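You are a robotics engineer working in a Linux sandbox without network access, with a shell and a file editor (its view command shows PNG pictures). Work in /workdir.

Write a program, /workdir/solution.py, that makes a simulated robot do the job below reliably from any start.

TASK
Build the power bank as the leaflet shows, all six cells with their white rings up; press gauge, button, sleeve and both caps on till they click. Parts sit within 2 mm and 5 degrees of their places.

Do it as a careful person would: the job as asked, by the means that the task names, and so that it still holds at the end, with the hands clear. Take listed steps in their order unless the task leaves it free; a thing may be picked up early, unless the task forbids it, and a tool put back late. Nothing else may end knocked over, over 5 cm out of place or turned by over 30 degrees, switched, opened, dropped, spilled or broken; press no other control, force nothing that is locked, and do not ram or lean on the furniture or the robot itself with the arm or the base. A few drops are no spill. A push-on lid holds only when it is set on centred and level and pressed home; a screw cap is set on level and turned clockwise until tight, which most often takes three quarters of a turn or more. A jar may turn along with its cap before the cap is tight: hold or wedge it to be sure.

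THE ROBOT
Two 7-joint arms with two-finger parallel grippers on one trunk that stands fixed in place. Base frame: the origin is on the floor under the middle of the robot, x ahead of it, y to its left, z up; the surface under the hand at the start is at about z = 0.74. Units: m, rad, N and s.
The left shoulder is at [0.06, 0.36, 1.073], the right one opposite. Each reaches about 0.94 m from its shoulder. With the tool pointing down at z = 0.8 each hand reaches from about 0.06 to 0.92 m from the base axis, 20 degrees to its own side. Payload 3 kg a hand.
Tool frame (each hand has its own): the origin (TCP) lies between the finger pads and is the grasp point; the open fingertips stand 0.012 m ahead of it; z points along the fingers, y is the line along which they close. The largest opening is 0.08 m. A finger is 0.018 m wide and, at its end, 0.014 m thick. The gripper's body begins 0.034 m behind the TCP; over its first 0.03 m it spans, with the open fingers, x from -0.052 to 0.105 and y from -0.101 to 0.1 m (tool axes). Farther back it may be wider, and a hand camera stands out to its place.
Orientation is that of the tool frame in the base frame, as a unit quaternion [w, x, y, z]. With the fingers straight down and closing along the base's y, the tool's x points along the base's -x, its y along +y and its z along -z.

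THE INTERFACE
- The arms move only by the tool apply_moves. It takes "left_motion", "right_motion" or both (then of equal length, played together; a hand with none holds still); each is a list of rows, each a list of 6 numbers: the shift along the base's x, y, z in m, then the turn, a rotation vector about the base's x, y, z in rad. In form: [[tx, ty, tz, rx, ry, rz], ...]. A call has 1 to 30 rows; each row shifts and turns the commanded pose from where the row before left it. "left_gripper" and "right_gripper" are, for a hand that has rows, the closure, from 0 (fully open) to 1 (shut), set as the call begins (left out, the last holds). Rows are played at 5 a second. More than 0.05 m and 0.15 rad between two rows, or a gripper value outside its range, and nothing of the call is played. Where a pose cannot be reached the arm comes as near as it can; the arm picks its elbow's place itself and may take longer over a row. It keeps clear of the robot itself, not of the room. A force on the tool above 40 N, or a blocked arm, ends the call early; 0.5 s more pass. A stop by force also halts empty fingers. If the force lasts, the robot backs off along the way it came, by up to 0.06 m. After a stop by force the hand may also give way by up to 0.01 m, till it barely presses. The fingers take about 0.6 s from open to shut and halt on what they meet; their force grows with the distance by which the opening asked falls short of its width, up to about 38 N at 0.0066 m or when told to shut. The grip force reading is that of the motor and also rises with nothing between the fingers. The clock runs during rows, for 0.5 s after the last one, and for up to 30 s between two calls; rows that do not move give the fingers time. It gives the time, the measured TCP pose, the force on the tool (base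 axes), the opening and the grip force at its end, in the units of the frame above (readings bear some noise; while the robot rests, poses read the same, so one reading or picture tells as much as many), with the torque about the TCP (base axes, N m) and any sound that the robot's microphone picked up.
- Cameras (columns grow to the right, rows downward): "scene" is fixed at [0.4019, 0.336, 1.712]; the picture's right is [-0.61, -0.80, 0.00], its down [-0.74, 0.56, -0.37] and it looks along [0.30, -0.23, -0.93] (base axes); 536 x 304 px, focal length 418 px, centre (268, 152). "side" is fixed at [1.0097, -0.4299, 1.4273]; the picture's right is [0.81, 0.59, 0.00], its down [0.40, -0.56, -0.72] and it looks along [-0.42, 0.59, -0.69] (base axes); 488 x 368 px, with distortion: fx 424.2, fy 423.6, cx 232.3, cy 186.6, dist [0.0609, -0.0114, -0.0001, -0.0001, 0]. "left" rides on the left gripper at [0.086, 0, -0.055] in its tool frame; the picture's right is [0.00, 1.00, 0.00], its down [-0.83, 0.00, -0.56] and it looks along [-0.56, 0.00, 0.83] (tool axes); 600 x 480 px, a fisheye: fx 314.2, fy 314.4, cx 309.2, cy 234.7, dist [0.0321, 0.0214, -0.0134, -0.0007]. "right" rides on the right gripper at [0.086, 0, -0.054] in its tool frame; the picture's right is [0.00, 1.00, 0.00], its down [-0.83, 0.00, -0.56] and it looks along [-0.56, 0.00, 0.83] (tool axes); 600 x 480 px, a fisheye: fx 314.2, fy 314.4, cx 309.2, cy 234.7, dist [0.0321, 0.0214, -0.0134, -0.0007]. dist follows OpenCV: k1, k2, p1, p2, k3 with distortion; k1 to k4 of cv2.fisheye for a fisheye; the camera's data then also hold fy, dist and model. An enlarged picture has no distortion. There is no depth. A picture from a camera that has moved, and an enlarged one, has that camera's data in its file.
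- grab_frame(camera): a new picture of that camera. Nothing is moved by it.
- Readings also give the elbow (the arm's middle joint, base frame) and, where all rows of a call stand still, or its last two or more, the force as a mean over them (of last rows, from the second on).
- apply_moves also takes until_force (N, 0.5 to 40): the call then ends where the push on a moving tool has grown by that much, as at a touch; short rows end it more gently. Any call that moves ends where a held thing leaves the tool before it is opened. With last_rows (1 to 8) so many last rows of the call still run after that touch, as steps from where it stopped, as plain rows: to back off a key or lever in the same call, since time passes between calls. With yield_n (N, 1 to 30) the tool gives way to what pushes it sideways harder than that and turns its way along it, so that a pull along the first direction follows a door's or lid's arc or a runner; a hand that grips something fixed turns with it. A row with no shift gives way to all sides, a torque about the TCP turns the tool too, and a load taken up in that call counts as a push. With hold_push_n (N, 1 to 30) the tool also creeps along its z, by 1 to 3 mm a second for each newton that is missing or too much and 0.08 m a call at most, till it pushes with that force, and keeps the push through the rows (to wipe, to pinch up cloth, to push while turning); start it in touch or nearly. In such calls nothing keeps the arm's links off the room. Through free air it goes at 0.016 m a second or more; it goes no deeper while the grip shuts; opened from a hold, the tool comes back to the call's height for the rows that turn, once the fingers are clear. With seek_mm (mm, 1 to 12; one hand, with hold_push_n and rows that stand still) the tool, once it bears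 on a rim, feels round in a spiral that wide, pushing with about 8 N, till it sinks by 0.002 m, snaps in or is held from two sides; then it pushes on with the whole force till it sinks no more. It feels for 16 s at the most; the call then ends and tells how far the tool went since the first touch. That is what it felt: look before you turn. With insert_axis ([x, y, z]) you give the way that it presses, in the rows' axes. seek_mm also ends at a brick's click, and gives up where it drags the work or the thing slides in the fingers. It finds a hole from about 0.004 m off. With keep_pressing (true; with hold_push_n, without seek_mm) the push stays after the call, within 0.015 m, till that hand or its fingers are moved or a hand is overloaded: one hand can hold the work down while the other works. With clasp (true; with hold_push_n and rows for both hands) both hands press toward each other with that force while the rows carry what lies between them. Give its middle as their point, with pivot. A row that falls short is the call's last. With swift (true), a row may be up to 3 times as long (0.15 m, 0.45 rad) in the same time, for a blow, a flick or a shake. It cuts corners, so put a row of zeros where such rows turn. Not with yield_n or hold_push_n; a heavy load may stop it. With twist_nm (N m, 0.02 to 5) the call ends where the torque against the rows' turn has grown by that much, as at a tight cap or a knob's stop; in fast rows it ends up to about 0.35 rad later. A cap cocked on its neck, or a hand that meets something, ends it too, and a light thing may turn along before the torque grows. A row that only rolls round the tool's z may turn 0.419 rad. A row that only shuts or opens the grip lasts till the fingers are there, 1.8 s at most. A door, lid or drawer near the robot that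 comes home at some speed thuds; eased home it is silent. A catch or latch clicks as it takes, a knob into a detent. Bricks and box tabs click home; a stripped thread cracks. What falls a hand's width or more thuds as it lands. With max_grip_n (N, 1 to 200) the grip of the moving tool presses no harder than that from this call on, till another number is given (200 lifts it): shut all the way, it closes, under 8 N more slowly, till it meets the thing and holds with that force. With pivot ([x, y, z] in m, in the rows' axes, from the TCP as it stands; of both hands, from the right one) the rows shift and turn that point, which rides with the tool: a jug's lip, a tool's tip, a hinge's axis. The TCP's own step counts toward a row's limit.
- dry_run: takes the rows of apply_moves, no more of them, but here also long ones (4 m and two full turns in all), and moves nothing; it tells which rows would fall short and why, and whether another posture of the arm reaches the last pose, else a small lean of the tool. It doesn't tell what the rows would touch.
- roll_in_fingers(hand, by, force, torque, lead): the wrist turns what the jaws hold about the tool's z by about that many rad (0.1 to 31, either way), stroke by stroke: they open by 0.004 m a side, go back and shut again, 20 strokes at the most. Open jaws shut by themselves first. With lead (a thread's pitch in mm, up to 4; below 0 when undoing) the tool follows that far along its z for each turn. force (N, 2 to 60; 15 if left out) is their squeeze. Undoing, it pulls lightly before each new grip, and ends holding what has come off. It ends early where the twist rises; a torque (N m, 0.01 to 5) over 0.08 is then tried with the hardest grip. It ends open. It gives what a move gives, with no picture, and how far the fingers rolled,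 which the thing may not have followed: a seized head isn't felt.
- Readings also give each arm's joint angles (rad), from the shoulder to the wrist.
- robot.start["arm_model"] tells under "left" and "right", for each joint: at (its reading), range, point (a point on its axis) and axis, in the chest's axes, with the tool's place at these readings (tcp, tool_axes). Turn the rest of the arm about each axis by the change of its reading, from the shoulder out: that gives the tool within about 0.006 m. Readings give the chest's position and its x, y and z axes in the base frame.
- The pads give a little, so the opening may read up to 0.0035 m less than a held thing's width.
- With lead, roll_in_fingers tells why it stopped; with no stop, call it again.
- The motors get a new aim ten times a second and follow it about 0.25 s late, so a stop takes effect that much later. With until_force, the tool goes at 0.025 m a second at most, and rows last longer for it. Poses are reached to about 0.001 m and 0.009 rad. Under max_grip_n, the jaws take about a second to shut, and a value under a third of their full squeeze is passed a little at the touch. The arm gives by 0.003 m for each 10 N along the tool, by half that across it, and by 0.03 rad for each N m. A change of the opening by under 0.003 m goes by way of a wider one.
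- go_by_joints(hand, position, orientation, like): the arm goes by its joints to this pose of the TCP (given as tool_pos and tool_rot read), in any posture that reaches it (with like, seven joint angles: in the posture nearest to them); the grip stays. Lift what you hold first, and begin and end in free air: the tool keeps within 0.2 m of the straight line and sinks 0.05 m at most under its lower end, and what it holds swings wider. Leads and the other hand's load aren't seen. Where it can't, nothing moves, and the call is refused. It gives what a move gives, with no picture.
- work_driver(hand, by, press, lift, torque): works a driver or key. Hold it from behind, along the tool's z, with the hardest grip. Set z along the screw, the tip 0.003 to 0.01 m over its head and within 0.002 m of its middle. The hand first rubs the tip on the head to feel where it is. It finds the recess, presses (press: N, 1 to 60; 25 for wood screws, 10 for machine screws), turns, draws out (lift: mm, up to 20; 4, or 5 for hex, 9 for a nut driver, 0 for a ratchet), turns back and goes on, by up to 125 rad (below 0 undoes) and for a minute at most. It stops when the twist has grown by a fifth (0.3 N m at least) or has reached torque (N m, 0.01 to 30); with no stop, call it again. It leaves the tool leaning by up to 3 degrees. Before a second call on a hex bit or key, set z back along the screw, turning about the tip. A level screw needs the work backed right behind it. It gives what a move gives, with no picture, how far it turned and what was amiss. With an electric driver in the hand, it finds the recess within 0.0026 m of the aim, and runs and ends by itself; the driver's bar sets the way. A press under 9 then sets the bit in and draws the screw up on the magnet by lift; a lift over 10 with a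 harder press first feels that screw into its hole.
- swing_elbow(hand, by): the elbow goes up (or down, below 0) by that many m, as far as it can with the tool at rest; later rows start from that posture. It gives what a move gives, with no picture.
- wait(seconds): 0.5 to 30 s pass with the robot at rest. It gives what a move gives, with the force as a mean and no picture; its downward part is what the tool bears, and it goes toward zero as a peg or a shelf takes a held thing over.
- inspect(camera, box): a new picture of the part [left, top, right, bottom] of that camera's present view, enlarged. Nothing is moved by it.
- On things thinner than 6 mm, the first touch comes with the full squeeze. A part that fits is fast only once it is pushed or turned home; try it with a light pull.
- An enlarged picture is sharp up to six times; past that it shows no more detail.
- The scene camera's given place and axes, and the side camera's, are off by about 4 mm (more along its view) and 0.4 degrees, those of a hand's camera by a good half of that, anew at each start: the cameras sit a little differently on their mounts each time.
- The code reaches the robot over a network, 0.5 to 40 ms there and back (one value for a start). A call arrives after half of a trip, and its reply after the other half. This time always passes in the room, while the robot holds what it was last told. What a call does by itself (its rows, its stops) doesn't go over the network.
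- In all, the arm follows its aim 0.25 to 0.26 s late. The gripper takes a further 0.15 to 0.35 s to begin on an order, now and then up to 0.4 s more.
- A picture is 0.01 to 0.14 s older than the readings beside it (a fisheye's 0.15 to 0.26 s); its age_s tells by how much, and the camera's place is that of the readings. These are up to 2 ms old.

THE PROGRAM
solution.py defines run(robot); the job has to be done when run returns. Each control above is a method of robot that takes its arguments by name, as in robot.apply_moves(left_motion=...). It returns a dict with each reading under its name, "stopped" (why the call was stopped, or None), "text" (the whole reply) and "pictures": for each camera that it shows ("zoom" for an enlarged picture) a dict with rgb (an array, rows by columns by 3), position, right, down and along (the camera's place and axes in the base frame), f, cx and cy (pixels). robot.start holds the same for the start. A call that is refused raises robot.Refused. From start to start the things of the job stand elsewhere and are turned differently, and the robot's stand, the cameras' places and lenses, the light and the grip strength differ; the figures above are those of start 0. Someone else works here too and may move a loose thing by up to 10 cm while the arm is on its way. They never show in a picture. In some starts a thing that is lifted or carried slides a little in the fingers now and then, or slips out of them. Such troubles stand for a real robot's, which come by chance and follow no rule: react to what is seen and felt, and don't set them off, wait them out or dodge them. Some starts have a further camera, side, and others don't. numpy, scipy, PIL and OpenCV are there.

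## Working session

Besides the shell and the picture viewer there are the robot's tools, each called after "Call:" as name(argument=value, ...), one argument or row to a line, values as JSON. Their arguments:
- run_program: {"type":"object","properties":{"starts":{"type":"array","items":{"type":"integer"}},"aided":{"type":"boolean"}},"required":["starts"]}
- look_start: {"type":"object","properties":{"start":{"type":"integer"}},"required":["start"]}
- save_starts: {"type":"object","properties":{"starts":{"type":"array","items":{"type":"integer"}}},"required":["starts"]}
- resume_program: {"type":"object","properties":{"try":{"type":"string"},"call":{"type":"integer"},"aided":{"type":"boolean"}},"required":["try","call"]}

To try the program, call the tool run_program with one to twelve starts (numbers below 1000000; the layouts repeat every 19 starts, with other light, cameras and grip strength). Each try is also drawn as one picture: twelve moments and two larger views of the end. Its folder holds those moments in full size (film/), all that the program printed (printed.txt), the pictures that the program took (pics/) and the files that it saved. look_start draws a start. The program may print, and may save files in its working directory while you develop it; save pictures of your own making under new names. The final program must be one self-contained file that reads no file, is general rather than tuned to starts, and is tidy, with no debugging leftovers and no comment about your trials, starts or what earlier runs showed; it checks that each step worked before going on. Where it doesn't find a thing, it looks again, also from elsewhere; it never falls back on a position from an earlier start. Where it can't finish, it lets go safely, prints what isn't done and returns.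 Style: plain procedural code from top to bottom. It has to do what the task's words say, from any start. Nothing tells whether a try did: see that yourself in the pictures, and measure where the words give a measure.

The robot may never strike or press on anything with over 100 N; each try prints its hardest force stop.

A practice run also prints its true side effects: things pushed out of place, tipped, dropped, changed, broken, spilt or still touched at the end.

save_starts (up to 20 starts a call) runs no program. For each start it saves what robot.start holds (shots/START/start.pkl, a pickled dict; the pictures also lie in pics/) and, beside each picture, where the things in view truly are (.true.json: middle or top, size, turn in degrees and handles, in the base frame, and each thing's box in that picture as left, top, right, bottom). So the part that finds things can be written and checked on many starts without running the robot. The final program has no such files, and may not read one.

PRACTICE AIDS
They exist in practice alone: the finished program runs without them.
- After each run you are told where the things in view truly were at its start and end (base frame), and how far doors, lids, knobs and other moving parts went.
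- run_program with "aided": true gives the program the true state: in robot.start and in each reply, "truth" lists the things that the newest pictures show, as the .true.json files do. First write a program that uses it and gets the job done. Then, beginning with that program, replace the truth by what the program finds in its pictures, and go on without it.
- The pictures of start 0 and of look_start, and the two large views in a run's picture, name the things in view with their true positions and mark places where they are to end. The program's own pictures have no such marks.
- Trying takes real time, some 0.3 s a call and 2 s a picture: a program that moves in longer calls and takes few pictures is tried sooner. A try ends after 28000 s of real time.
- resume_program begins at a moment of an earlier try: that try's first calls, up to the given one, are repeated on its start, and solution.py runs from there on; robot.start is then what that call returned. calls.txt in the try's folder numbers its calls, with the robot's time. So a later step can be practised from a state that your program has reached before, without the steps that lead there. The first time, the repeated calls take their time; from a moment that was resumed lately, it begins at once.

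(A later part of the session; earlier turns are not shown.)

Call:
run_program(
  starts=[95,96,97,98,99,100,101,103,104,109,111,113],
  aided=true,
)

```text
start 95: the program ran to its end; ended at 1317 s after 981 calls; force stops 0; side effects: none; picture: runs/033_start95/film.png
truly, at the start (base frame, m): case foot middle [0.766, 0.156, 0.745], turned -105.0 degrees; green contact board middle [0.785, 0.255, 0.755], turned -90.0 degrees; grey cell spacer middle [0.662, 0.203, 0.75], turned 123.0 degrees; red cell spacer middle [0.839, 0.408, 0.753], turned -96.0 degrees; round cell middle [0.836, 0.164, 0.772], turned 121.0 degrees; round cell middle [0.804, 0.336, 0.777], turned 125.0 degrees; round cell middle [0.867, 0.334, 0.769], turned 69.0 degrees; round cell middle [0.678, 0.477, 0.772], turned -52.0 degrees; round cell middle [0.618, 0.431, 0.777], turned 89.0 degrees; round cell middle [0.636, 0.134, 0.772], turned -62.0 degrees; yellow contact board middle [0.625, 0.052, 0.755], turned -90.0 degrees; blue power board middle [0.587, -0.125, 0.751], turned 158.0 degrees; charge gauge middle [0.742, -0.187, 0.745], turned -71.0 degrees; orange button middle [0.687, -0.184, 0.745], turned 44.0 degrees; case sleeve middle [0.816, 0.068, 0.784], turned 4.0 degrees; top cap middle [0.832, -0.111, 0.748], turned 77.0 degrees
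truly, at the end (base frame, m): case foot middle [0.671, -0.089, 0.75], turned -120.0 degrees; green contact board middle [0.671, -0.089, 0.75], turned 60.0 degrees; grey cell spacer middle [0.671, -0.089, 0.756], turned 60.0 degrees; red cell spacer middle [0.671, -0.089, 0.817], turned -120.0 degrees; round cell middle [0.659, -0.069, 0.784], turned 63.0 degrees; round cell middle [0.677, -0.08, 0.784], turned 7.0 degrees; round cell middle [0.695, -0.09, 0.784], turned -96.0 degrees; round cell middle [0.648, -0.087, 0.784], turned -93.0 degrees; round cell middle [0.684, -0.108, 0.784], turned 47.0 degrees; round cell middle [0.666, -0.098, 0.784], turned -41.0 degrees; yellow contact board middle [0.672, -0.088, 0.819], turned -120.0 degrees; blue power board middle [0.672, -0.089, 0.826], turned 60.0 degrees; charge gauge middle [0.672, -0.089, 0.826], turned -120.0 degrees; orange button middle [0.692, -0.1, 0.829], turned -50.0 degrees; case sleeve middle [0.671, -0.089, 0.789], turned 60.0 degrees; top cap middle [0.671, -0.089, 0.829], turned 60.0 degrees
Trouble with the foot: the foot is not between the fingers.
Trouble with the grey: the grey has slid in the fingers.
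Trouble with the cell: the cell swings in the fingers.
Trouble with the sleeve: the sleeve is not between the fingers.
The power bank is built.

start 96: the program ran to its end; ended at 1165 s after 869 calls; force stops 0; side effects: none; picture: runs/033_start96/film.png
truly, at the start (base frame, m): case foot middle [0.61, 0.195, 0.745], turned 64.0 degrees; green contact board middle [0.785, 0.305, 0.755], turned -90.0 degrees; grey cell spacer middle [0.613, 0.535, 0.746], turned -130.0 degrees; red cell spacer middle [0.856, 0.51, 0.751], turned 104.0 degrees; round cell middle [0.554, 0.126, 0.772], turned -89.0 degrees; round cell middle [0.773, 0.231, 0.772], turned -156.0 degrees; round cell middle [0.715, 0.303, 0.777], turned 80.0 degrees; round cell middle [0.77, 0.55, 0.772], turned -80.0 degrees; round cell middle [0.934, 0.455, 0.772], turned 98.0 degrees; round cell middle [0.651, 0.29, 0.777], turned 54.0 degrees; yellow contact board middle [0.635, 0.095, 0.755], turned -90.0 degrees; blue power board middle [0.705, 0.225, 0.746], turned 111.0 degrees; charge gauge middle [0.687, -0.086, 0.75], turned 73.0 degrees; orange button middle [0.718, 0.114, 0.75], turned 162.0 degrees; case sleeve middle [0.914, -0.076, 0.78], turned 103.0 degrees; top cap middle [0.799, 0.127, 0.749], turned -18.0 degrees
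truly, at the end (base frame, m): case foot middle [0.732, -0.002, 0.75], turned 149.0 degrees; green contact board middle [0.732, -0.001, 0.75], turned 149.0 degrees; grey cell spacer middle [0.732, -0.002, 0.756], turned -31.0 degrees; red cell spacer middle [0.856, 0.51, 0.751], turned 104.0 degrees; round cell middle [0.752, 0.011, 0.784], turned -51.0 degrees; round cell middle [0.723, 0.003, 0.784], turned 180.0 degrees; round cell middle [0.73, -0.025, 0.784], turned 79.0 degrees; round cell middle [0.711, -0.015, 0.784], turned -132.0 degrees; round cell middle [0.921, 0.481, 0.749], turned 26.0 degrees; round cell middle [0.74, -0.007, 0.784], turned 33.0 degrees; yellow contact board middle [0.636, 0.095, 0.755], turned -87.0 degrees; blue power board middle [0.705, 0.225, 0.746], turned 111.0 degrees; charge gauge middle [0.687, -0.086, 0.75], turned 73.0 degrees; orange button middle [0.718, 0.114, 0.75], turned 162.0 degrees; case sleeve middle [0.914, -0.076, 0.78], turned 103.0 degrees; top cap middle [0.799, 0.127, 0.749], turned -18.0 degrees
Trouble with the green: the green is not between the fingers.
Trouble with the cell: the cell is not between the fingers.
Trouble with the cell: the cell has slid in the fingers.
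Trouble with the cell: the cell is not between the fingers.
Trouble with the cell: there is no way to take the cell.
Trouble with the cell: there is no way to take the cell.
Trouble with the cell: there is no way to take the cell.
Trouble with the cell: there is no way to take the cell.
Trouble with the cell: there is no way to take the cell.
Trouble with the cell: there is no way to take the cell.
Not done: cell, red, yellow, blue, gauge, button, sleeve, top cap, dust cap.

start 97: the program ran to its end; ended at 950 s after 720 calls; force stops 0; side effects: none; picture: runs/033_start97/film.png
truly, at the start (base frame, m): case foot middle [0.779, 0.15, 0.745], turned -85.0 degrees; green contact board middle [0.785, 0.255, 0.755], turned -90.0 degrees; grey cell spacer middle [0.785, 0.332, 0.751], turned -90.0 degrees; red cell spacer middle [0.771, 0.42, 0.753], turned -137.0 degrees; round cell middle [0.693, 0.125, 0.772], turned -117.0 degrees; round cell middle [0.616, 0.478, 0.772], turned 15.0 degrees; round cell middle [0.87, 0.287, 0.77], turned -89.0 degrees; round cell middle [0.583, 0.226, 0.777], turned -101.0 degrees; round cell middle [0.795, 0.492, 0.772], turned 33.0 degrees; round cell middle [0.655, 0.334, 0.777], turned -95.0 degrees; yellow contact board middle [0.635, 0.045, 0.755], turned -90.0 degrees; blue power board middle [0.717, 0.229, 0.751], turned -1.0 degrees; charge gauge middle [0.838, -0.106, 0.75], turned 170.0 degrees; orange button middle [0.566, -0.016, 0.745], turned 91.0 degrees; case sleeve middle [0.734, -0.015, 0.785], turned -32.0 degrees; top cap middle [0.704, -0.201, 0.744], turned -78.0 degrees
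truly, at the end (base frame, m): case foot middle [0.634, -0.096, 0.75], turned -14.0 degrees; green contact board middle [0.634, -0.096, 0.75], turned 166.0 degrees; grey cell spacer middle [0.634, -0.096, 0.756], turned 166.0 degrees; red cell spacer middle [0.634, -0.095, 0.817], turned 165.0 degrees; round cell middle [0.629, -0.072, 0.784], turned 161.0 degrees; round cell middle [0.644, -0.098, 0.784], turned -16.0 degrees; round cell middle [0.649, -0.078, 0.784], turned 15.0 degrees; round cell middle [0.619, -0.113, 0.784], turned 171.0 degrees; round cell middle [0.639, -0.118, 0.784], turned -29.0 degrees; round cell middle [0.623, -0.093, 0.784], turned -111.0 degrees; yellow contact board middle [0.634, -0.095, 0.819], turned 165.0 degrees; blue power board middle [0.634, -0.095, 0.826], turned -15.0 degrees; charge gauge middle [0.634, -0.095, 0.827], turned -15.0 degrees; orange button middle [0.628, -0.118, 0.83], turned 168.0 degrees; case sleeve middle [0.634, -0.096, 0.789], turned -14.0 degrees; top cap middle [0.634, -0.096, 0.829], turned -14.0 degrees
The power bank is built.

start 98: the program ran to its end; ended at 1082 s after 798 calls; force stops 0; side effects: none; picture: runs/033_start98/film.png
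truly, at the start (base frame, m): case foot middle [0.797, 0.149, 0.745], turned -100.0 degrees; green contact board middle [0.785, 0.255, 0.755], turned -90.0 degrees; grey cell spacer middle [0.762, 0.465, 0.749], turned -174.0 degrees; red cell spacer middle [0.585, 0.481, 0.751], turned -146.0 degrees; round cell middle [0.684, 0.154, 0.772], turned -135.0 degrees; round cell middle [0.557, 0.239, 0.772], turned 45.0 degrees; round cell middle [0.883, 0.452, 0.772], turned -125.0 degrees; round cell middle [0.606, 0.198, 0.772], turned -43.0 degrees; round cell middle [0.553, 0.34, 0.772], turned -92.0 degrees; round cell middle [0.707, 0.495, 0.772], turned -25.0 degrees; yellow contact board middle [0.635, 0.045, 0.755], turned -90.0 degrees; blue power board middle [0.788, -0.124, 0.76], turned 125.0 degrees; charge gauge middle [0.724, -0.155, 0.748], turned 47.0 degrees; orange button middle [0.55, -0.044, 0.745], turned 123.0 degrees; case sleeve middle [0.612, 0.128, 0.78], turned 176.0 degrees; top cap middle [0.62, -0.111, 0.749], turned 125.0 degrees
truly, at the end (base frame, m): case foot middle [0.734, -0.049, 0.75], turned -120.0 degrees; green contact board middle [0.734, -0.048, 0.75], turned -120.0 degrees; grey cell spacer middle [0.734, -0.049, 0.756], turned 60.0 degrees; red cell spacer middle [0.734, -0.049, 0.817], turned -120.0 degrees; round cell middle [0.747, -0.068, 0.784], turned -73.0 degrees; round cell middle [0.729, -0.057, 0.784], turned 49.0 degrees; round cell middle [0.71, -0.048, 0.784], turned -143.0 degrees; round cell middle [0.757, -0.05, 0.784], turned 161.0 degrees; round cell middle [0.721, -0.029, 0.784], turned -125.0 degrees; round cell middle [0.739, -0.04, 0.784], turned -157.0 degrees; yellow contact board middle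 [0.734, -0.049, 0.819], turned -119.0 degrees; blue power board middle [0.735, -0.049, 0.826], turned 60.0 degrees; charge gauge middle [0.735, -0.049, 0.826], turned 60.0 degrees; orange button middle [0.754, -0.06, 0.829], turned 57.0 degrees; case sleeve middle [0.734, -0.048, 0.789], turned -120.0 degrees; top cap middle [0.734, -0.048, 0.829], turned 60.0 degrees
The power bank is built.

start 99: the program ran to its end; ended at 1382 s after 1013 calls; force stops 0; side effects: none; picture: runs/033_start99/film.png
truly, at the start (base frame, m): case foot middle [0.809, 0.166, 0.745], turned -89.0 degrees; green contact board middle [0.785, 0.255, 0.755], turned -90.0 degrees; grey cell spacer middle [0.786, 0.513, 0.746], turned 72.0 degrees; red cell spacer middle [0.709, 0.428, 0.753], turned -120.0 degrees; round cell middle [0.583, 0.507, 0.772], turned 124.0 degrees; round cell middle [0.648, 0.151, 0.772], turned 68.0 degrees; round cell middle [0.723, 0.307, 0.777], turned -12.0 degrees; round cell middle [0.587, 0.291, 0.777], turned -167.0 degrees; round cell middle [0.819, 0.41, 0.777], turned -74.0 degrees; round cell middle [0.934, 0.398, 0.772], turned -137.0 degrees; yellow contact board middle [0.651, 0.067, 0.755], turned -92.0 degrees; blue power board middle [0.632, -0.116, 0.76], turned 11.0 degrees; charge gauge middle [0.78, 0.016, 0.75], turned -111.0 degrees; orange button middle [0.83, -0.087, 0.75], turned -22.0 degrees; case sleeve middle [0.716, -0.194, 0.78], turned 180.0 degrees; top cap middle [0.595, -0.107, 0.747], turned -133.0 degrees
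truly, at the end (base frame, m): case foot middle [0.727, -0.058, 0.75], turned -135.0 degrees; green contact board middle [0.727, -0.058, 0.75], turned -135.0 degrees; grey cell spacer middle [0.727, -0.058, 0.756], turned 45.0 degrees; red cell spacer middle [0.727, -0.058, 0.817], turned -135.0 degrees; round cell middle [0.734, -0.051, 0.784], turned 83.0 degrees; round cell middle [0.705, -0.05, 0.784], turned 47.0 degrees; round cell middle [0.72, -0.065, 0.784], turned 37.0 degrees; round cell middle [0.749, -0.065, 0.784], turned 90.0 degrees; round cell middle [0.72, -0.036, 0.784], turned -174.0 degrees; round cell middle [0.734, -0.08, 0.784], turned 102.0 degrees; yellow contact board middle [0.727, -0.058, 0.819], turned -135.0 degrees; blue power board middle [0.727, -0.058, 0.826], turned 45.0 degrees; charge gauge middle [0.727, -0.058, 0.826], turned -135.0 degrees; orange button middle [0.613, 0.09, 0.75], turned -24.0 degrees; case sleeve middle [0.716, -0.194, 0.78], turned 180.0 degrees; top cap middle [0.594, -0.107, 0.747], turned -134.0 degrees
Trouble with the cell: the cell has slid in the fingers.
Trouble with the cell: the cell has slid in the fingers.
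Trouble with the yellow: the yellow is not between the fingers.
Trouble with the button: the button doesn't sit right.
Trouble with the button: the right arm was stopped: stopped in row 3 (right hand): the force on the tool changed by as much as was asked; the commanded pose now lies on the row's line, as far along as the tool got.
Trouble with the button: the right arm fell short.
Trouble with the button: there is no way to take the button.
Trouble with the button: there is no way to take the button.
Trouble with the button: there is no way to take the button.
Trouble with the button: there is no way to take the button.
Not done: button, sleeve, top cap, dust cap.

start 100: the program ran to its end; ended at 1236 s after 924 calls; force stops 0; side effects: none; picture: runs/033_start100/film.png
truly, at the start (base frame, m): case foot middle [0.684, 0.165, 0.745], turned -75.0 degrees; green contact board middle [0.785, 0.255, 0.755], turned -90.0 degrees; grey cell spacer middle [0.754, 0.349, 0.751], turned 39.0 degrees; red cell spacer middle [0.845, 0.41, 0.752], turned 0.0 degrees; round cell middle [0.808, 0.116, 0.772], turned 37.0 degrees; round cell middle [0.64, 0.265, 0.777], turned 51.0 degrees; round cell middle [0.606, 0.164, 0.772], turned -166.0 degrees; round cell middle [0.72, 0.25, 0.777], turned -23.0 degrees; round cell middle [0.794, 0.175, 0.772], turned -61.0 degrees; round cell middle [0.73, 0.473, 0.772], turned -17.0 degrees; yellow contact board middle [0.636, 0.045, 0.755], turned -90.0 degrees; blue power board middle [0.582, 0.068, 0.756], turned -130.0 degrees; charge gauge middle [0.692, 0.105, 0.745], turned 166.0 degrees; orange button middle [0.596, -0.2, 0.745], turned 11.0 degrees; case sleeve middle [0.787, -0.176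, 0.783], turned 86.0 degrees; top cap middle [0.765, -0.035, 0.749], turned -123.0 degrees
truly, at the end (base frame, m): case foot middle [0.619, 0.159, 0.745], turned 151.0 degrees; green contact board middle [0.619, 0.159, 0.745], turned 151.0 degrees; grey cell spacer middle [0.62, 0.159, 0.751], turned 151.0 degrees; red cell spacer middle [0.62, 0.159, 0.812], turned -30.0 degrees; round cell middle [0.621, 0.182, 0.779], turned -18.0 degrees; round cell middle [0.611, 0.164, 0.779], turned 27.0 degrees; round cell middle [0.639, 0.172, 0.779], turned -86.0 degrees; round cell middle [0.618, 0.135, 0.779], turned 39.0 degrees; round cell middle [0.6, 0.146, 0.779], turned -24.0 degrees; round cell middle [0.629, 0.154, 0.779], turned -57.0 degrees; yellow contact board middle [0.619, 0.159, 0.814], turned 150.0 degrees; blue power board middle [0.62, 0.159, 0.821], turned 150.0 degrees; charge gauge middle [0.62, 0.159, 0.821], turned 150.0 degrees; orange button middle [0.631, 0.179, 0.824], turned 113.0 degrees; case sleeve middle [0.619, 0.159, 0.784], turned 151.0 degrees; top cap middle [0.619, 0.159, 0.824], turned 151.0 degrees
Trouble with the green: the cell is not between the fingers.
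Trouble with the grey: the grey is not between the fingers.
The power bank is built.

start 101: the program ran to its end; ended at 571 s after 417 calls; force stops 0; side effects: none; picture: runs/033_start101/film.png
truly, at the start (base frame, m): case foot middle [0.758, 0.145, 0.745], turned -113.0 degrees; green contact board middle [0.785, 0.255, 0.755], turned -90.0 degrees; grey cell spacer middle [0.785, 0.332, 0.751], turned -90.0 degrees; red cell spacer middle [0.807, 0.436, 0.753], turned 77.0 degrees; round cell middle [0.553, 0.367, 0.772], turned -81.0 degrees; round cell middle [0.683, 0.503, 0.772], turned -15.0 degrees; round cell middle [0.615, 0.168, 0.772], turned -178.0 degrees; round cell middle [0.683, 0.119, 0.772], turned -121.0 degrees; round cell middle [0.715, 0.485, 0.749], turned 174.0 degrees; round cell middle [0.723, 0.345, 0.777], turned 140.0 degrees; yellow contact board middle [0.635, 0.045, 0.755], turned -90.0 degrees; blue power board middle [0.635, 0.033, 0.761], turned 18.0 degrees; charge gauge middle [0.856, -0.005, 0.746], turned 66.0 degrees; orange button middle [0.571, -0.076, 0.745], turned -115.0 degrees; case sleeve middle [0.862, -0.16, 0.783], turned 76.0 degrees; top cap middle [0.759, -0.04, 0.749], turned -141.0 degrees
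truly, at the end (base frame, m): case foot middle [0.662, -0.09, 0.75], turned 179.0 degrees; green contact board middle [0.662, -0.088, 0.753], turned 179.0 degrees; grey cell spacer middle [0.785, 0.332, 0.751], turned -90.0 degrees; red cell spacer middle [0.807, 0.436, 0.753], turned 76.0 degrees; round cell middle [0.553, 0.367, 0.772], turned -81.0 degrees; round cell middle [0.683, 0.503, 0.772], turned -15.0 degrees; round cell middle [0.615, 0.168, 0.772], turned -178.0 degrees; round cell middle [0.683, 0.119, 0.772], turned -121.0 degrees; round cell middle [0.715, 0.485, 0.749], turned 174.0 degrees; round cell middle [0.723, 0.345, 0.777], turned 140.0 degrees; yellow contact board middle [0.635, 0.045, 0.755], turned -90.0 degrees; blue power board middle [0.635, 0.033, 0.761], turned 18.0 degrees; charge gauge middle [0.856, -0.005, 0.746], turned 66.0 degrees; orange button middle [0.571, -0.076, 0.745], turned -115.0 degrees; case sleeve middle [0.862, -0.16, 0.783], turned 76.0 degrees; top cap middle [0.759, -0.04, 0.749], turned -141.0 degrees
Trouble with the green: the green doesn't sit right.
Trouble with the green: there is no way to take the green.
Trouble with the green: there is no way to take the green.
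Trouble with the green: there is no way to take the green.
Trouble with the green: there is no way to take the green.
Trouble with the green: the fingers missed the green.
Trouble with the green: there is no way to take the green.
Not done: green, grey, cell, cell, cell, cell, cell, cell, red, yellow, blue, gauge, button, sleeve, top cap, dust cap.

start 103: the program ran to its end; ended at 1195 s after 881 calls; force stops 0; side effects: none; picture: runs/033_start103/film.png
truly, at the start (base frame, m): case foot middle [0.806, 0.15, 0.745], turned 109.0 degrees; green contact board middle [0.785, 0.255, 0.755], turned -90.0 degrees; grey cell spacer middle [0.737, 0.323, 0.751], turned -85.0 degrees; red cell spacer middle [0.79, 0.519, 0.748], turned 9.0 degrees; round cell middle [0.669, 0.435, 0.777], turned 19.0 degrees; round cell middle [0.721, 0.228, 0.777], turned 61.0 degrees; round cell middle [0.787, 0.399, 0.777], turned -69.0 degrees; round cell middle [0.696, 0.189, 0.772], turned -97.0 degrees; round cell middle [0.627, 0.51, 0.772], turned 19.0 degrees; round cell middle [0.574, 0.14, 0.772], turned -155.0 degrees; yellow contact board middle [0.622, 0.04, 0.755], turned -88.0 degrees; blue power board middle [0.64, 0.143, 0.746], turned -167.0 degrees; charge gauge middle [0.594, -0.213, 0.745], turned -62.0 degrees; orange button middle [0.584, 0.181, 0.745], turned 123.0 degrees; case sleeve middle [0.751, -0.214, 0.78], turned 75.0 degrees; top cap middle [0.701, -0.086, 0.749], turned -35.0 degrees
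truly, at the end (base frame, m): case foot middle [0.609, -0.104, 0.75], turned 89.0 degrees; green contact board middle [0.609, -0.104, 0.75], turned -91.0 degrees; grey cell spacer middle [0.609, -0.104, 0.756], turned -91.0 degrees; red cell spacer middle [0.609, -0.104, 0.817], turned -91.0 degrees; round cell middle [0.588, -0.114, 0.784], turned 13.0 degrees; round cell middle [0.609, -0.115, 0.784], turned -28.0 degrees; round cell middle [0.63, -0.115, 0.784], turned -80.0 degrees; round cell middle [0.609, -0.094, 0.784], turned -172.0 degrees; round cell middle [0.631, -0.094, 0.784], turned 46.0 degrees; round cell middle [0.589, -0.093, 0.784], turned -172.0 degrees; yellow contact board middle [0.686, -0.112, 0.753], turned -172.0 degrees; blue power board middle [0.64, 0.143, 0.746], turned -167.0 degrees; charge gauge middle [0.594, -0.213, 0.745], turned -62.0 degrees; orange button middle [0.584, 0.181, 0.745], turned 123.0 degrees; case sleeve middle [0.762, 0.058, 0.785], turned 90.0 degrees; top cap middle [0.703, -0.087, 0.749], turned -36.0 degrees
Trouble with the green: the green is not between the fingers.
Trouble with the yellow: the yellow is not between the fingers.
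Trouble with the yellow: the yellow is not between the fingers.
Trouble with the yellow: the yellow is not between the fingers.
Trouble with the yellow: there is no way to take the yellow.
Trouble with the yellow: there is no way to take the yellow.
Trouble with the yellow: there is no way to take the yellow.
Trouble with the yellow: the yellow is not where it was.
Not done: yellow, blue, gauge, button, sleeve, top cap, dust cap.

start 104: the program ran to its end; ended at 1468 s after 1102 calls; force stops 0; side effects: none; picture: runs/033_start104/film.png
truly, at the start (base frame, m): case foot middle [0.78, 0.176, 0.745], turned -103.0 degrees; green contact board middle [0.79, 0.27, 0.755], turned -92.0 degrees; grey cell spacer middle [0.773, 0.327, 0.751], turned 86.0 degrees; red cell spacer middle [0.853, 0.431, 0.753], turned -152.0 degrees; round cell middle [0.673, 0.182, 0.772], turned 94.0 degrees; round cell middle [0.552, 0.349, 0.772], turned -22.0 degrees; round cell middle [0.779, 0.424, 0.777], turned 79.0 degrees; round cell middle [0.675, 0.134, 0.772], turned -129.0 degrees; round cell middle [0.713, 0.5, 0.772], turned 6.0 degrees; round cell middle [0.601, 0.186, 0.772], turned 75.0 degrees; yellow contact board middle [0.635, 0.045, 0.755], turned -90.0 degrees; blue power board middle [0.577, -0.163, 0.749], turned 50.0 degrees; charge gauge middle [0.884, -0.116, 0.745], turned 49.0 degrees; orange button middle [0.699, 0.001, 0.75], turned -45.0 degrees; case sleeve middle [0.734, -0.089, 0.785], turned -134.0 degrees; top cap middle [0.754, 0.069, 0.749], turned -2.0 degrees
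truly, at the end (base frame, m): case foot middle [0.784, 0.17, 0.745], turned 60.0 degrees; green contact board middle [0.784, 0.17, 0.745], turned -120.0 degrees; grey cell spacer middle [0.783, 0.17, 0.751], turned -120.0 degrees; red cell spacer middle [0.783, 0.17, 0.812], turned -121.0 degrees; round cell middle [0.796, 0.15, 0.779], turned 43.0 degrees; round cell middle [0.778, 0.161, 0.779], turned 42.0 degrees; round cell middle [0.789, 0.179, 0.779], turned 140.0 degrees; round cell middle [0.807, 0.169, 0.779], turned -127.0 degrees; round cell middle [0.77, 0.189, 0.779], turned -40.0 degrees; round cell middle [0.76, 0.172, 0.779], turned 101.0 degrees; yellow contact board middle [0.784, 0.17, 0.814], turned -120.0 degrees; blue power board middle [0.783, 0.17, 0.821], turned 59.0 degrees; charge gauge middle [0.783, 0.17, 0.821], turned 60.0 degrees; orange button middle [0.803, 0.158, 0.824], turned -39.0 degrees; case sleeve middle [0.784, 0.17, 0.784], turned -120.0 degrees; top cap middle [0.784, 0.17, 0.824], turned 59.0 degrees
Trouble with the gauge: the gauge has moved.
Trouble with the dust cap: the dust cap has slid in the fingers.
While clearing the hands: the dust cap is not between the fingers.
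Trouble with the dust cap: there is no way to take the dust cap.
Trouble with the dust cap: there is no way to take the dust cap.
Trouble with the dust cap: there is no way to take the dust cap.
Trouble with the dust cap: there is no way to take the dust cap.
Trouble with the dust cap: there is no way to take the dust cap.
Trouble with the dust cap: there is no way to take the dust cap.
Not done: dust cap.

start 109: the program ran to its end; ended at 985 s after 711 calls; force stops 0; side effects: pb cell1 on the floor; picture: runs/033_start109/film.png
truly, at the start (base frame, m): case foot middle [0.746, 0.221, 0.745], turned -86.0 degrees; green contact board middle [0.785, 0.305, 0.755], turned -90.0 degrees; grey cell spacer middle [0.605, 0.533, 0.748], turned -137.0 degrees; red cell spacer middle [0.578, 0.315, 0.753], turned -3.0 degrees; round cell middle [0.617, 0.18, 0.772], turned -168.0 degrees; round cell middle [0.695, 0.403, 0.777], turned 85.0 degrees; round cell middle [0.754, 0.526, 0.772], turned -15.0 degrees; round cell middle [0.806, 0.554, 0.772], turned -179.0 degrees; round cell middle [0.819, 0.408, 0.777], turned -49.0 degrees; round cell middle [0.822, 0.175, 0.772], turned -9.0 degrees; yellow contact board middle [0.635, 0.095, 0.755], turned -90.0 degrees; blue power board middle [0.808, -0.038, 0.758], turned -131.0 degrees; charge gauge middle [0.77, 0.145, 0.748], turned -87.0 degrees; case sleeve middle [0.803, 0.059, 0.785], turned 103.0 degrees; top cap middle [0.824, -0.124, 0.746], turned 66.0 degrees; dust cap middle [0.636, -0.09, 0.753], turned 66.0 degrees
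truly, at the end (base frame, m): case foot middle [0.708, -0.037, 0.75], turned -90.0 degrees; green contact board middle [0.708, -0.037, 0.75], turned -90.0 degrees; grey cell spacer middle [0.708, -0.037, 0.756], turned -90.0 degrees; red cell spacer middle [0.578, 0.315, 0.753], turned -3.0 degrees; round cell middle [0.709, -0.047, 0.784], turned 118.0 degrees; round cell middle [0.184, -0.286, 0.009], turned -136.0 degrees; round cell middle [0.709, -0.026, 0.784], turned -118.0 degrees; round cell middle [0.729, -0.047, 0.784], turned 108.0 degrees; round cell middle [0.688, -0.047, 0.784], turned -54.0 degrees; round cell middle [0.687, -0.026, 0.784], turned -47.0 degrees; yellow contact board middle [0.632, 0.091, 0.755], turned -97.0 degrees; blue power board middle [0.808, -0.038, 0.758], turned -131.0 degrees; charge gauge middle [0.77, 0.145, 0.748], turned -88.0 degrees; case sleeve middle [0.803, 0.059, 0.785], turned 103.0 degrees; top cap middle [0.824, -0.124, 0.746], turned 66.0 degrees; dust cap middle [0.636, -0.09, 0.753], turned 66.0 degrees
Trouble with the cell: the cell has slid in the fingers.
While clearing the hands: the cell is not between the fingers.
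Trouble with the cell: the cell has slid in the fingers.
Trouble with the cell: the cell was not found.
Trouble with the cell: the cell is not where it was.
Trouble with the cell: the cell is not where it was.
Trouble with the cell: the cell is not where it was.
Trouble with the cell: the cell is not where it was.
Trouble with the cell: the cell is not where it was.
Trouble with the cell: the cell is not where it was.
Not done: cell, red, yellow, blue, gauge, button, sleeve, top cap, dust cap.

start 111: the program ran to its end; ended at 1010 s after 734 calls; force stops 0; side effects: none; picture: runs/033_start111/film.png
truly, at the start (base frame, m): case foot middle [0.803, 0.163, 0.745], turned 69.0 degrees; green contact board middle [0.785, 0.255, 0.755], turned -90.0 degrees; grey cell spacer middle [0.744, 0.508, 0.746], turned -170.0 degrees; red cell spacer middle [0.921, 0.437, 0.748], turned 150.0 degrees; round cell middle [0.71, 0.33, 0.777], turned -21.0 degrees; round cell middle [0.624, 0.362, 0.777], turned -29.0 degrees; round cell middle [0.873, 0.376, 0.749], turned 109.0 degrees; round cell middle [0.829, 0.31, 0.777], turned -16.0 degrees; round cell middle [0.727, 0.389, 0.777], turned 104.0 degrees; round cell middle [0.664, 0.237, 0.777], turned 146.0 degrees; yellow contact board middle [0.635, 0.045, 0.755], turned -90.0 degrees; blue power board middle [0.75, 0.068, 0.757], turned -88.0 degrees; charge gauge middle [0.722, -0.199, 0.745], turned 87.0 degrees; orange button middle [0.562, 0.028, 0.745], turned 146.0 degrees; case sleeve middle [0.666, 0.159, 0.78], turned 80.0 degrees; top cap middle [0.739, 0.025, 0.749], turned -144.0 degrees
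truly, at the end (base frame, m): case foot middle [0.622, -0.092, 0.75], turned -180.0 degrees; green contact board middle [0.622, -0.091, 0.75], turned 0.0 degrees; grey cell spacer middle [0.622, -0.091, 0.756], turned 0.0 degrees; red cell spacer middle [0.622, -0.091, 0.817], turned 0.0 degrees; round cell middle [0.633, -0.113, 0.784], turned -115.0 degrees; round cell middle [0.632, -0.071, 0.784], turned -119.0 degrees; round cell middle [0.612, -0.071, 0.784], turned 19.0 degrees; round cell middle [0.612, -0.112, 0.784], turned 34.0 degrees; round cell middle [0.632, -0.092, 0.784], turned 102.0 degrees; round cell middle [0.612, -0.092, 0.784], turned 153.0 degrees; yellow contact board middle [0.622, -0.091, 0.819], turned -1.0 degrees; blue power board middle [0.622, -0.091, 0.826], turned 1.0 degrees; charge gauge middle [0.622, -0.091, 0.827], turned -179.0 degrees; orange button middle [0.622, -0.114, 0.83], turned 169.0 degrees; case sleeve middle [0.622, -0.092, 0.789], turned 0.0 degrees; top cap middle [0.621, -0.092, 0.829], turned 0.0 degrees
The power bank is built.

start 113: the program ran to its end; ended at 1050 s after 781 calls; force stops 0; side effects: none; picture: runs/033_start113/film.png
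truly, at the start (base frame, m): case foot middle [0.773, 0.153, 0.745], turned -111.0 degrees; green contact board middle [0.785, 0.255, 0.755], turned -90.0 degrees; grey cell spacer middle [0.743, 0.33, 0.751], turned -24.0 degrees; red cell spacer middle [0.826, 0.44, 0.753], turned -108.0 degrees; round cell middle [0.562, 0.258, 0.772], turned 128.0 degrees; round cell middle [0.62, 0.133, 0.772], turned -61.0 degrees; round cell middle [0.716, 0.483, 0.772], turned -161.0 degrees; round cell middle [0.635, 0.222, 0.777], turned -122.0 degrees; round cell middle [0.643, 0.263, 0.777], turned -5.0 degrees; round cell middle [0.703, 0.43, 0.777], turned 36.0 degrees; yellow contact board middle [0.647, 0.039, 0.755], turned -93.0 degrees; blue power board middle [0.624, -0.093, 0.751], turned 136.0 degrees; charge gauge middle [0.555, 0.016, 0.745], turned -175.0 degrees; orange button middle [0.686, 0.138, 0.745], turned -93.0 degrees; case sleeve middle [0.75, -0.162, 0.785], turned -179.0 degrees; top cap middle [0.736, 0.002, 0.749], turned -129.0 degrees
truly, at the end (base frame, m): case foot middle [0.777, 0.145, 0.745], turned -120.0 degrees; green contact board middle [0.778, 0.145, 0.745], turned -120.0 degrees; grey cell spacer middle [0.777, 0.145, 0.751], turned -120.0 degrees; red cell spacer middle [0.777, 0.145, 0.812], turned -120.0 degrees; round cell middle [0.8, 0.144, 0.779], turned -176.0 degrees; round cell middle [0.754, 0.147, 0.779], turned -71.0 degrees; round cell middle [0.783, 0.154, 0.779], turned -112.0 degrees; round cell middle [0.79, 0.126, 0.779], turned -99.0 degrees; round cell middle [0.764, 0.165, 0.779], turned -70.0 degrees; round cell middle [0.772, 0.136, 0.779], turned 83.0 degrees; yellow contact board middle [0.777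, 0.145, 0.814], turned -119.0 degrees; blue power board middle [0.777, 0.145, 0.821], turned 60.0 degrees; charge gauge middle [0.777, 0.145, 0.822], turned -120.0 degrees; orange button middle [0.797, 0.134, 0.824], turned -101.0 degrees; case sleeve middle [0.777, 0.145, 0.784], turned 60.0 degrees; top cap middle [0.777, 0.145, 0.824], turned 60.0 degrees
The power bank is built.
```

```bash
cd /workdir; cat dev/lg.sh dev/mv.sh; for s in 96 99 101 103 104 109; do echo == $s; grep -E ">> (Trouble|While|Not)|END|REFUSED" runs/033_start$s/log.txt | cut -c1-110 | head -7; done
```

```text
#!/bin/sh
# usage: lg.sh run from to [all]
awk -v a=$2 -v b=$3 '$1>=a && $1<=b' /workdir/runs/$1/log.txt | grep -v '^ *[0-9]* *[0-9.]*     \(cell tray\|board tray\|leaflet\)' | { [ -n "$4" ] && cat || grep -v "refine\|  grip (\|let_go done\|set_down done"; } | cut -c1-${W:-190}
#!/bin/sh
awk -v a=$2 -v b=$3 '$1>=a && $1<=b' /workdir/runs/$1/moves.txt | sed 's/stops so far: [0-9]*, the hardest at [0-9]* N//; s/(\(left\|right\) hand): the force on the tool//; s/; the command.*//; s/changed by as much as was asked/F/' | cut -c1-${W:-150}
== 96
 121  161.0 >> Trouble with the green: the green is not between the fingers.
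 290  375.6 >> Trouble with the cell: the cell is not between the fingers.
 349  459.2 >> Trouble with the cell: the cell has slid in the fingers.
 574  750.9 >> Trouble with the cell: the cell is not between the fingers.
 621  814.5 >> Trouble with the cell: there is no way to take the cell.
 668  881.2 >> Trouble with the cell: there is no way to take the cell.
 719  951.4 >> Trouble with the cell: there is no way to take the cell.
== 99
 191  238.6 >> Trouble with the cell: the cell has slid in the fingers.
 349  461.2 >> Trouble with the cell: the cell has slid in the fingers.
 473  638.0 >> Trouble with the yellow: the yellow is not between the fingers.
 714  963.7 >> Trouble with the button: the button doesn't sit right.
 730  990.0 >> Trouble with the button: the right arm was stopped: stopped in row 3 (right hand): the force on
 786 1065.0 >> Trouble with the button: the right arm fell short.
 836 1129.9 >> Trouble with the button: there is no way to take the button.
== 101
 171  215.9 >> Trouble with the green: the green doesn't sit right.
 180  238.6 >> Trouble with the green: there is no way to take the green.
 224  300.5 >> Trouble with the green: there is no way to take the green.
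 268  360.9 >> Trouble with the green: there is no way to take the green.
 314  427.1 >> Trouble with the green: there is no way to take the green.
 371  505.7 >> Trouble with the green: the fingers missed the green.
 416  566.7 >> Trouble with the green: there is no way to take the green.
== 103
 117  150.5 >> Trouble with the green: the green is not between the fingers.
 524  684.9 >> Trouble with the yellow: the yellow is not between the fingers.
 605  793.2 >> Trouble with the yellow: the yellow is not between the fingers.
 689  914.2 >> Trouble with the yellow: the yellow is not between the fingers.
 735  981.3 >> Trouble with the yellow: there is no way to take the yellow.
 783 1048.8 >> Trouble with the yellow: there is no way to take the yellow.
 830 1117.0 >> Trouble with the yellow: there is no way to take the yellow.
== 104
 559  730.8 >> Trouble with the gauge: the gauge has moved.
 818 1076.4 >> Trouble with the dust cap: the dust cap has slid in the fingers.
 819 1077.7   >> While clearing the hands: the dust cap is not between the fingers.
 864 1139.6 >> Trouble with the dust cap: there is no way to take the dust cap.
 910 1204.1 >> Trouble with the dust cap: there is no way to take the dust cap.
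 956 1268.2 >> Trouble with the dust cap: there is no way to take the dust cap.
1004 1333.4 >> Trouble with the dust cap: there is no way to take the dust cap.
== 109
 210  257.8 >> Trouble with the cell: the cell has slid in the fingers.
 214  264.1   >> While clearing the hands: the cell is not between the fingers.
 343  443.0 >> Trouble with the cell: the cell has slid in the fingers.
 417  545.4 >> Trouble with the cell: the cell was not found.
 463  609.4 >> Trouble with the cell: the cell is not where it was.
 511  677.1 >> Trouble with the cell: the cell is not where it was.
 560  745.2 >> Trouble with the cell: the cell is not where it was.
```

```bash
cd /workdir && W=170 dev/lg.sh 033_start109 185 216 all; W=150 dev/mv.sh 033_start109 196 216; ls runs/033_start109/v | sed -n 20,50p | tr '\n' ' '
```

```text
 185  226.3   feel_in done True
 187  229.8   let_go done 
 191  232.9     refine foot+green+grey+cell [188, 191]  s=0.53 n=2085 (708.26 -36.71 744.96) yaw 89.85 tilt 0.04
 191  232.9     refine cell [188, 191] STEADY s=0.42 n=332 (708.62 -47.62 751.72) yaw -90.11 tilt 0.08
 191  232.9     refine cell [188, 191] ASKEW s=0.47 n=326 (708.45 -45.55 752.25) yaw -90.12 tilt 1.68
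 191  232.9   SITS_RIGHT cell (708.62 -47.62 751.72) yaw -90.11 tilt 0.08 err [-0.4  0.4  0.2] yaw -27.1 T1 flat True 0.3s
 191  232.9 INSERT cell (708.62 -47.62 751.72) yaw -90.11 tilt 0.08 err [-0.4  0.4  0.2] yaw -27.1 T1 flat  0.6s
 191  232.9 >> The cell is in place.
 191  232.9 ==== STEP 4 cell real 239
 191  232.9 PLAN cell : cell left seat cost -0.0 from (695.29 403.30 745.00) yaw -0.58 tilt 0.01 to (708.22 -26.23 751.68) yaw 89.88 tilt 0.03 w 18 m 0.006 tool (693.29 4
 195  237.3   refine cell [195] NEAR s=0.94 n=182 (695.55 403.09 744.85) yaw -1.58 tilt 0.10
 195  237.3   refine cell [195] LEVEL s=0.96 n=182 (695.42 403.09 744.99) yaw -2.14 tilt 0.01
 195  237.3 EXAMINE cell (695.42 403.09 744.99) yaw -2.14 tilt 0.01 err [0.4 0.1 0.4] yaw -87.1 T0 flat  0.0s
 195  237.3 PLAN cell : cell left seat cost -0.0 from (695.42 403.09 744.99) yaw -2.14 tilt 0.01 to (708.22 -26.23 751.68) yaw 89.88 tilt 0.03 w 18 m 0.006 tool (693.42 4
 199  239.6   refine cell [195, 199] NEAR s=0.62 n=360 (695.46 403.14 745.14) yaw -2.14 tilt 0.08
 199  239.6   refine cell [195, 199] LEVEL s=0.62 n=360 (695.43 403.14 745.00) yaw -2.24 tilt 0.00
 199  239.6   refine cell [199] STEADY s=0.83 n=178 (695.52 403.51 744.99) yaw -2.26 tilt 0.00
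 206  249.1 TAKE cell (695.11 403.08 756.79) yaw 177.59 tilt 0.34 err [ 0.1  0.3 11.2] yaw -80.4 T0 flat  0.1s
 210  257.8       refine cell [210]  s=0.35 n=135 (708.63 -87.00 822.04) yaw 90.20 tilt 0.67
 210  257.8       refine cell [210] SLID s=0.70 n=149 (708.74 -86.81 810.28) yaw 90.20 tilt 0.66
 210  257.8       refine cell [210] SLID s=0.70 n=149 (708.74 -86.81 810.25) yaw 90.20 tilt 0.67
 210  257.8     grip (-1.44 0.62 72.94) yaw 179.99 tilt 0.66
 210  257.8     TROUBLE in aim the cell has slid in the fingers
 210  257.8   AIM cell (708.74 -86.81 810.28) yaw 90.20 tilt 0.66 err [-0.6  0.  -0.3] yaw -79.8 T1 flat  0.1s
 210  257.8   TROUBLE in insert the cell has slid in the fingers
 210  257.8 INSERT cell (708.74 -86.81 810.28) yaw 90.20 tilt 0.66 err [-0.6  0.  -0.3] yaw -79.8 T1 flat  0.1s
 210  257.8 >> Trouble with the cell: the cell has slid in the fingers.
 214  264.1       TROUBLE in set_down the cell is not between the fingers
 214  264.1     set_down done 
 214  264.1     TROUBLE in free_hand the cell is not between the fingers
 214  264.1   free_hand done 
 214  264.1   >> While clearing the hands: the cell is not between the fingers.
 215  264.8   ## heard: thud, thud, thud
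 198  239.6 l move<travel<take 7 (692.60 402.60 832.60) yaw -1.95 tilt 0.16 F [-0.4 -0.6 -0.4] gap 30.5/0 q0.0 
 200  241.2 l move<take 5 (693.60 402.90 824.60) yaw -2.41 tilt 0.16 F [-0.3 -0.7  0.6] gap 30.5/0 q0.0 
 201  242.9 l move<take 6 (693.40 403.00 807.10) yaw -2.41 tilt 0.16 F [-0.2 -0.7  1.1] gap 30.5/0 q0.0 
 202  243.8 l settle<take 2 (693.40 403.00 807.10) yaw -2.41 tilt 0.16 F [-0.6  0.3 -0.2] gap 30.5/0 q0.0 
 203  244.8 l settle<take 2 (693.70 404.40 806.20) yaw -1.95 tilt 0.16 F [ 0.1 -0.8 -0.5] gap 30.5/0 q0.0 
 204  245.7 l settle<take 2 (694.00 403.60 806.10) yaw -2.41 tilt 0.41 F [-0.7 -0.3 -0.6] gap 30.5/0 q0.0 
 205  247.6 l take 5 (694.10 403.60 806.10) yaw -2.41 tilt 0.41 F [0.4 0.  1. ] gap 17.6/26 q0.0 
 206  249.1 l move<take 5 (693.70 403.50 817.90) yaw -2.41 tilt 0.41 F [ 0.  -0.3  0.3] gap 16.9/27 q0.0 
 207  250.3 l move<travel<go_over<aim 3 (693.70 403.50 832.90) yaw -2.41 tilt 0.41 F [-0.9  1.1 -0.9] gap 16.9/26 q0.0 
 208  256.4 l move<travel<go_over<aim 28 (707.50 -84.30 892.50) yaw -89.84 tilt 0.62 F [-0.1 -0.9  0.1] gap 16.9/26 q0.4 
 209  257.8 l move<travel<go_over<aim 4 (708.40 -85.90 883.50) yaw -89.84 tilt 0.16 F [-0.5 -0.5 -0.5] gap 16.9/26 q0.4 
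 211  259.6 l move<free_hand<clear_hands 6 (709.00 -85.60 898.70) yaw -89.84 tilt 0.16 F [0.4 0.7 0.2] gap 16.9/26 q0.4 
 213  260.9 l move<travel<set_down<free_hand 3 (708.70 -85.70 903.40) yaw -89.84 tilt 0.16 F [ 0.  -0.3 -0.8] gap 16.9/26 q0.4 
 214  264.1 l move<travel<set_down<free_hand 13 (600.40 52.90 840.50) yaw -30.27 tilt 0.70 F [-0.7  0.   0.2] gap 0.0/19 q0.4 
 215  264.8 l move<travel<go_home<clear_hands 3 (600.30 52.80 840.90) yaw -30.16 tilt 0.73 F [-0.1 -0.2 -0.8] gap 0.0/19 q0.4 heard: thud, thud, thud 
 216  266.7 l go_home<clear_hands 7 (598.80 52.30 980.60) yaw -30.16 tilt 0.73 F [-0.1  0.6  0.2] gap 0.0/19 q0.3 
0133_aim_grey.jpg 0137_aim_grey.jpg 0155_sits_right_grey.jpg 0158_sits_right_grey.jpg 0163_examine_cell.jpg 0167_take_cell.jpg 0178_aim_cell.jpg 0179_aim_cell.jpg 0183_aim_cell.jpg 0188_sits_right_cell.jpg 0191_sits_right_cell.jpg 0195_examine_cell.jpg 0199_take_cell.jpg 0210_aim_cell.jpg 0261_examine_cell.jpg 0265_take_cell.jpg 0277_aim_cell.jpg 0278_aim_cell.jpg 0283_aim_cell.jpg 0288_sits_right_cell.jpg 0291_sits_right_cell.jpg 0296_examine_cell.jpg 0300_take_cell.jpg 0310_aim_cell.jpg 0311_aim_cell.jpg 0316_aim_cell.jpg 0321_sits_right_cell.jpg 0324_sits_right_cell.jpg 0328_examine_cell.jpg 0332_take_cell.jpg 0343_aim_cell.jpg 
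```

```bash
cd /workdir && W=170 dev/lg.sh 033_start109 322 372 all; W=150 dev/mv.sh 033_start109 334 360
```

```text
 324  416.0     refine foot+green+grey+cell+cell+cell [321, 324]  s=0.60 n=1638 (709.04 -36.43 744.99) yaw 89.95 tilt 0.14
 324  416.0     refine cell [321, 324] STEADY s=0.65 n=331 (688.04 -46.91 751.85) yaw 179.99 tilt 0.13
 324  416.0     refine cell [321, 324] ASKEW s=0.69 n=328 (687.82 -46.87 752.15) yaw 179.98 tilt 0.24
 324  416.0   SITS_RIGHT cell (688.04 -46.91 751.85) yaw 179.99 tilt 0.13 err [0.1 0.  0.3] yaw 54.0 T0 flat True 0.2s
 324  416.0 INSERT cell (688.04 -46.91 751.85) yaw 179.99 tilt 0.13 err [0.1 0.  0.3] yaw 54.0 T0 flat  0.7s
 324  416.0 >> The cell is in place.
 324  416.0 ==== STEP 6 cell real 401
 324  416.0 PLAN cell : cell left seat cost 0.9 from (807.24 554.36 740.00) yaw -9.56 tilt 0.00 to (729.99 -46.97 751.67) yaw -0.02 tilt 0.11 w 18 m 0.006 tool (809.11 55
 328  421.0   refine cell [328] NEAR s=0.90 n=182 (807.17 554.66 739.48) yaw -9.49 tilt 0.05
 328  421.0   refine cell [328] LEVEL s=0.89 n=182 (806.88 554.57 740.00) yaw -19.86 tilt 0.01
 328  421.0 EXAMINE cell (806.88 554.57 740.00) yaw -19.86 tilt 0.01 err [0.9 0.6 0.4] yaw -20.9 T0 flat  0.0s
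 328  421.0 PLAN cell : cell left seat cost 0.8 from (806.88 554.57 740.00) yaw -19.86 tilt 0.01 to (729.99 -46.97 751.67) yaw -0.02 tilt 0.11 w 18 m 0.006 tool (808.84 5
 332  422.9   refine cell [328, 332] NEAR s=0.72 n=360 (807.23 554.82 739.74) yaw -19.86 tilt 0.15
 332  422.9   refine cell [328, 332] LEVEL s=0.74 n=360 (806.95 554.74 739.99) yaw -19.80 tilt 0.02
 332  422.9   refine cell [332] STEADY s=0.81 n=178 (806.97 554.89 739.96) yaw -19.82 tilt 0.04
 339  433.4 TAKE cell (807.13 554.76 752.76) yaw 10.10 tilt 0.04 err [ 1.1 -0.2 12.2] yaw 11.1 T1 flat  0.1s
 343  443.0       refine cell [343]  s=0.39 n=137 (737.55 -37.00 829.35) yaw 0.17 tilt 1.28
 343  443.0       refine cell [343] SLID s=0.67 n=152 (738.03 -36.78 816.89) yaw 0.17 tilt 1.00
 343  443.0       refine cell [343] SLID s=0.66 n=152 (738.03 -36.78 816.90) yaw 0.16 tilt 0.99
 343  443.0     grip (2.48 1.21 73.28) yaw 0.00 tilt 1.15
 343  443.0     TROUBLE in aim the cell has slid in the fingers
 343  443.0   AIM cell (738.03 -36.78 816.89) yaw 0.17 tilt 1.00 err [1.1 0.7 0.3] yaw 11.2 T1 flat  0.1s
 343  443.0   TROUBLE in insert the cell has slid in the fingers
 343  443.0 INSERT cell (738.03 -36.78 816.89) yaw 0.17 tilt 1.00 err [1.1 0.7 0.3] yaw 11.2 T1 flat  0.1s
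 343  443.0 >> Trouble with the cell: the cell has slid in the fingers.
 348  449.1         refine cell [348]  s=0.61 n=154 (599.29 53.28 764.65) yaw -29.94 tilt 0.11
 348  449.1         refine cell [348] SLID s=0.61 n=154 (599.31 53.27 764.59) yaw -29.95 tilt 0.15
 348  449.1         refine cell [348] SLID s=0.34 n=155 (599.45 53.13 761.75) yaw -29.93 tilt 0.37
 348  449.1       grip (2.33 1.18 73.52) yaw 0.00 tilt 1.13
 353  457.2       let_go done 
 353  457.2     set_down done 
 353  457.2   free_hand done 
 355  462.3 clear_hands done 
 355  462.3 ==== STEP 6 cell real 432
 355  462.3 PLAN cell : cell right seat cost 0.0 from (599.27 52.19 744.98) yaw -30.00 tilt 0.00 to (729.99 -46.97 751.67) yaw -0.02 tilt 0.11 w 18 m 0.006 tool (601.00 5
 360  467.9   refine cell [360] NEAR s=0.95 n=182 (598.31 52.46 745.07) yaw -30.79 tilt 0.05
 360  467.9   refine cell [360] LEVEL s=0.96 n=182 (598.31 52.49 744.98) yaw -29.33 tilt 0.01
 360  467.9 EXAMINE cell (598.31 52.49 744.98) yaw -29.33 tilt 0.01 err [ 0.3 -0.5  0.4] yaw 11.7 T0 flat  0.0s
 360  467.9 PLAN cell : cell right seat cost -0.2 from (598.31 52.49 744.98) yaw -29.33 tilt 0.01 to (729.99 -46.97 751.67) yaw -0.02 tilt 0.11 w 18 m 0.006 tool (600.02 
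 364  469.8   refine cell [360, 364] NEAR s=0.89 n=361 (598.25 52.44 745.16) yaw -29.33 tilt 0.07
 364  469.8   refine cell [360, 364] LEVEL s=0.89 n=360 (598.31 52.52 744.99) yaw -29.40 tilt 0.02
 364  469.8   refine cell [364] STEADY s=0.84 n=179 (598.36 52.55 745.00) yaw -29.40 tilt 0.07
 369  477.5 TAKE cell (598.45 52.43 756.00) yaw 30.49 tilt 0.12 err [ 0.4 -0.5  0.5] yaw 71.5 T1 flat  0.1s
 334  426.2 l move<take 6 (808.20 555.60 801.70) yaw 10.10 tilt 0.00 F [ 0.1 -0.6  0.6] gap 30.6/0 q0.3 
 335  427.2 l settle<take 2 (808.20 555.60 801.80) yaw 10.10 tilt 0.00 F [-0.4 -0.2  0.7] gap 30.6/0 q0.3 
 336  428.1 l settle<take 2 (808.80 556.00 801.00) yaw 10.10 tilt 0.00 F [ 0.6 -0.4 -0.5] gap 30.6/0 q0.3 
 337  429.0 l settle<take 2 (809.50 555.00 800.90) yaw 10.10 tilt 0.00 F [-0.2 -0.8 -0.5] gap 30.6/0 q0.3 
 338  431.1 l take 5 (809.50 555.00 800.80) yaw 10.10 tilt 0.00 F [-0.6 -0.1 -0.4] gap 17.5/27 q0.3 
 339  433.4 l move<take 5 (809.60 555.20 813.60) yaw 10.10 tilt 0.00 F [-0.1 -0.1  1.1] gap 16.8/26 q0.3 
 340  434.6 l move<travel<go_over<aim 3 (808.90 555.30 819.50) yaw 10.10 tilt 0.00 F [ 0.4  0.2 -0.7] gap 16.8/26 q0.3 
 341  441.1 l move<travel<go_over<aim 30 (747.20 20.50 899.10) yaw 1.03 tilt 0.36 F [ 0.1  0.8 -0.5] gap 16.8/26 q0.6 
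 342  443.0 l move<travel<go_over<aim 7 (740.40 -38.40 890.10) yaw 0.23 tilt 0.16 F [ 0.2  0.9 -0.5] gap 16.8/26 q0.6 
 344  444.9 l move<free_hand<clear_hands 6 (741.00 -39.30 905.20) yaw 0.23 tilt 0.16 F [ 0.4 -0.9 -0.4] gap 16.8/26 q0.6 
 346  448.0 l move<travel<set_down<free_hand 12 (600.50 51.70 842.10) yaw -30.02 tilt 1.27 F [-1.5 -0.2 -0.4] gap 16.8/26 q0.6 
 347  449.1 l move<travel<set_down<free_hand 3 (601.20 52.00 838.40) yaw -30.02 tilt 1.27 F [-0.7 -1.  -0.5] gap 16.8/26 q0.6 
 349  450.4 l move<set_down<free_hand<clear_hands 3 (600.40 51.60 838.10) yaw -30.02 tilt 1.27 F [-0.6 -0.3 -0.4] gap 16.8/26 q0.6 
 350  452.1 l lower<set_down<free_hand<clear_hands 6 (601.10 51.50 822.30) yaw -30.02 tilt 1.27 F [-0.3 -0.4 -1. ] gap 16.8/26 q0.6 
 351  454.0 l lower<set_down<free_hand<clear_hands 11 (601.10 51.40 818.30) yaw -30.02 tilt 1.27 F [ 0.6  0.3 -0.4] gap 16.8/26 q0.6 stopped in row 7 
 352  455.9 l let_go<set_down<free_hand<clear_hands 5 (601.10 51.40 818.30) yaw -30.02 tilt 1.27 F [-0.4  0.1 -0.1] gap 30.0/0 q0.6 
 353  457.2 l move<let_go<set_down<free_hand 4 (600.90 51.40 832.10) yaw -30.02 tilt 1.27 F [-0.2 -0.1  0.5] gap 30.0/0 q0.6 
 354  458.4 l move<travel<go_home<clear_hands 3 (600.70 52.30 836.00) yaw -30.02 tilt 1.27 F [ 0.5 -0.2  0.1] gap 30.0/0 q0.6 
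 355  462.3 l move<travel<go_home<clear_hands 17 (400.20 450.70 1020.80) yaw -0.23 tilt 0.32 F [0.4 0.7 0.5] gap 30.0/0 q0.4 
 358  466.8 r move<travel<go_over 19 (638.50 78.70 894.00) yaw 29.91 tilt 0.11 F [ 1.  -0.6  0.9] gap 30.8/0 q0.5 
 359  467.9 r move<travel<go_over 3 (644.00 80.20 893.50) yaw 29.91 tilt 0.11 F [-0.1  0.6  0.6] gap 30.8/0 q0.5 
```

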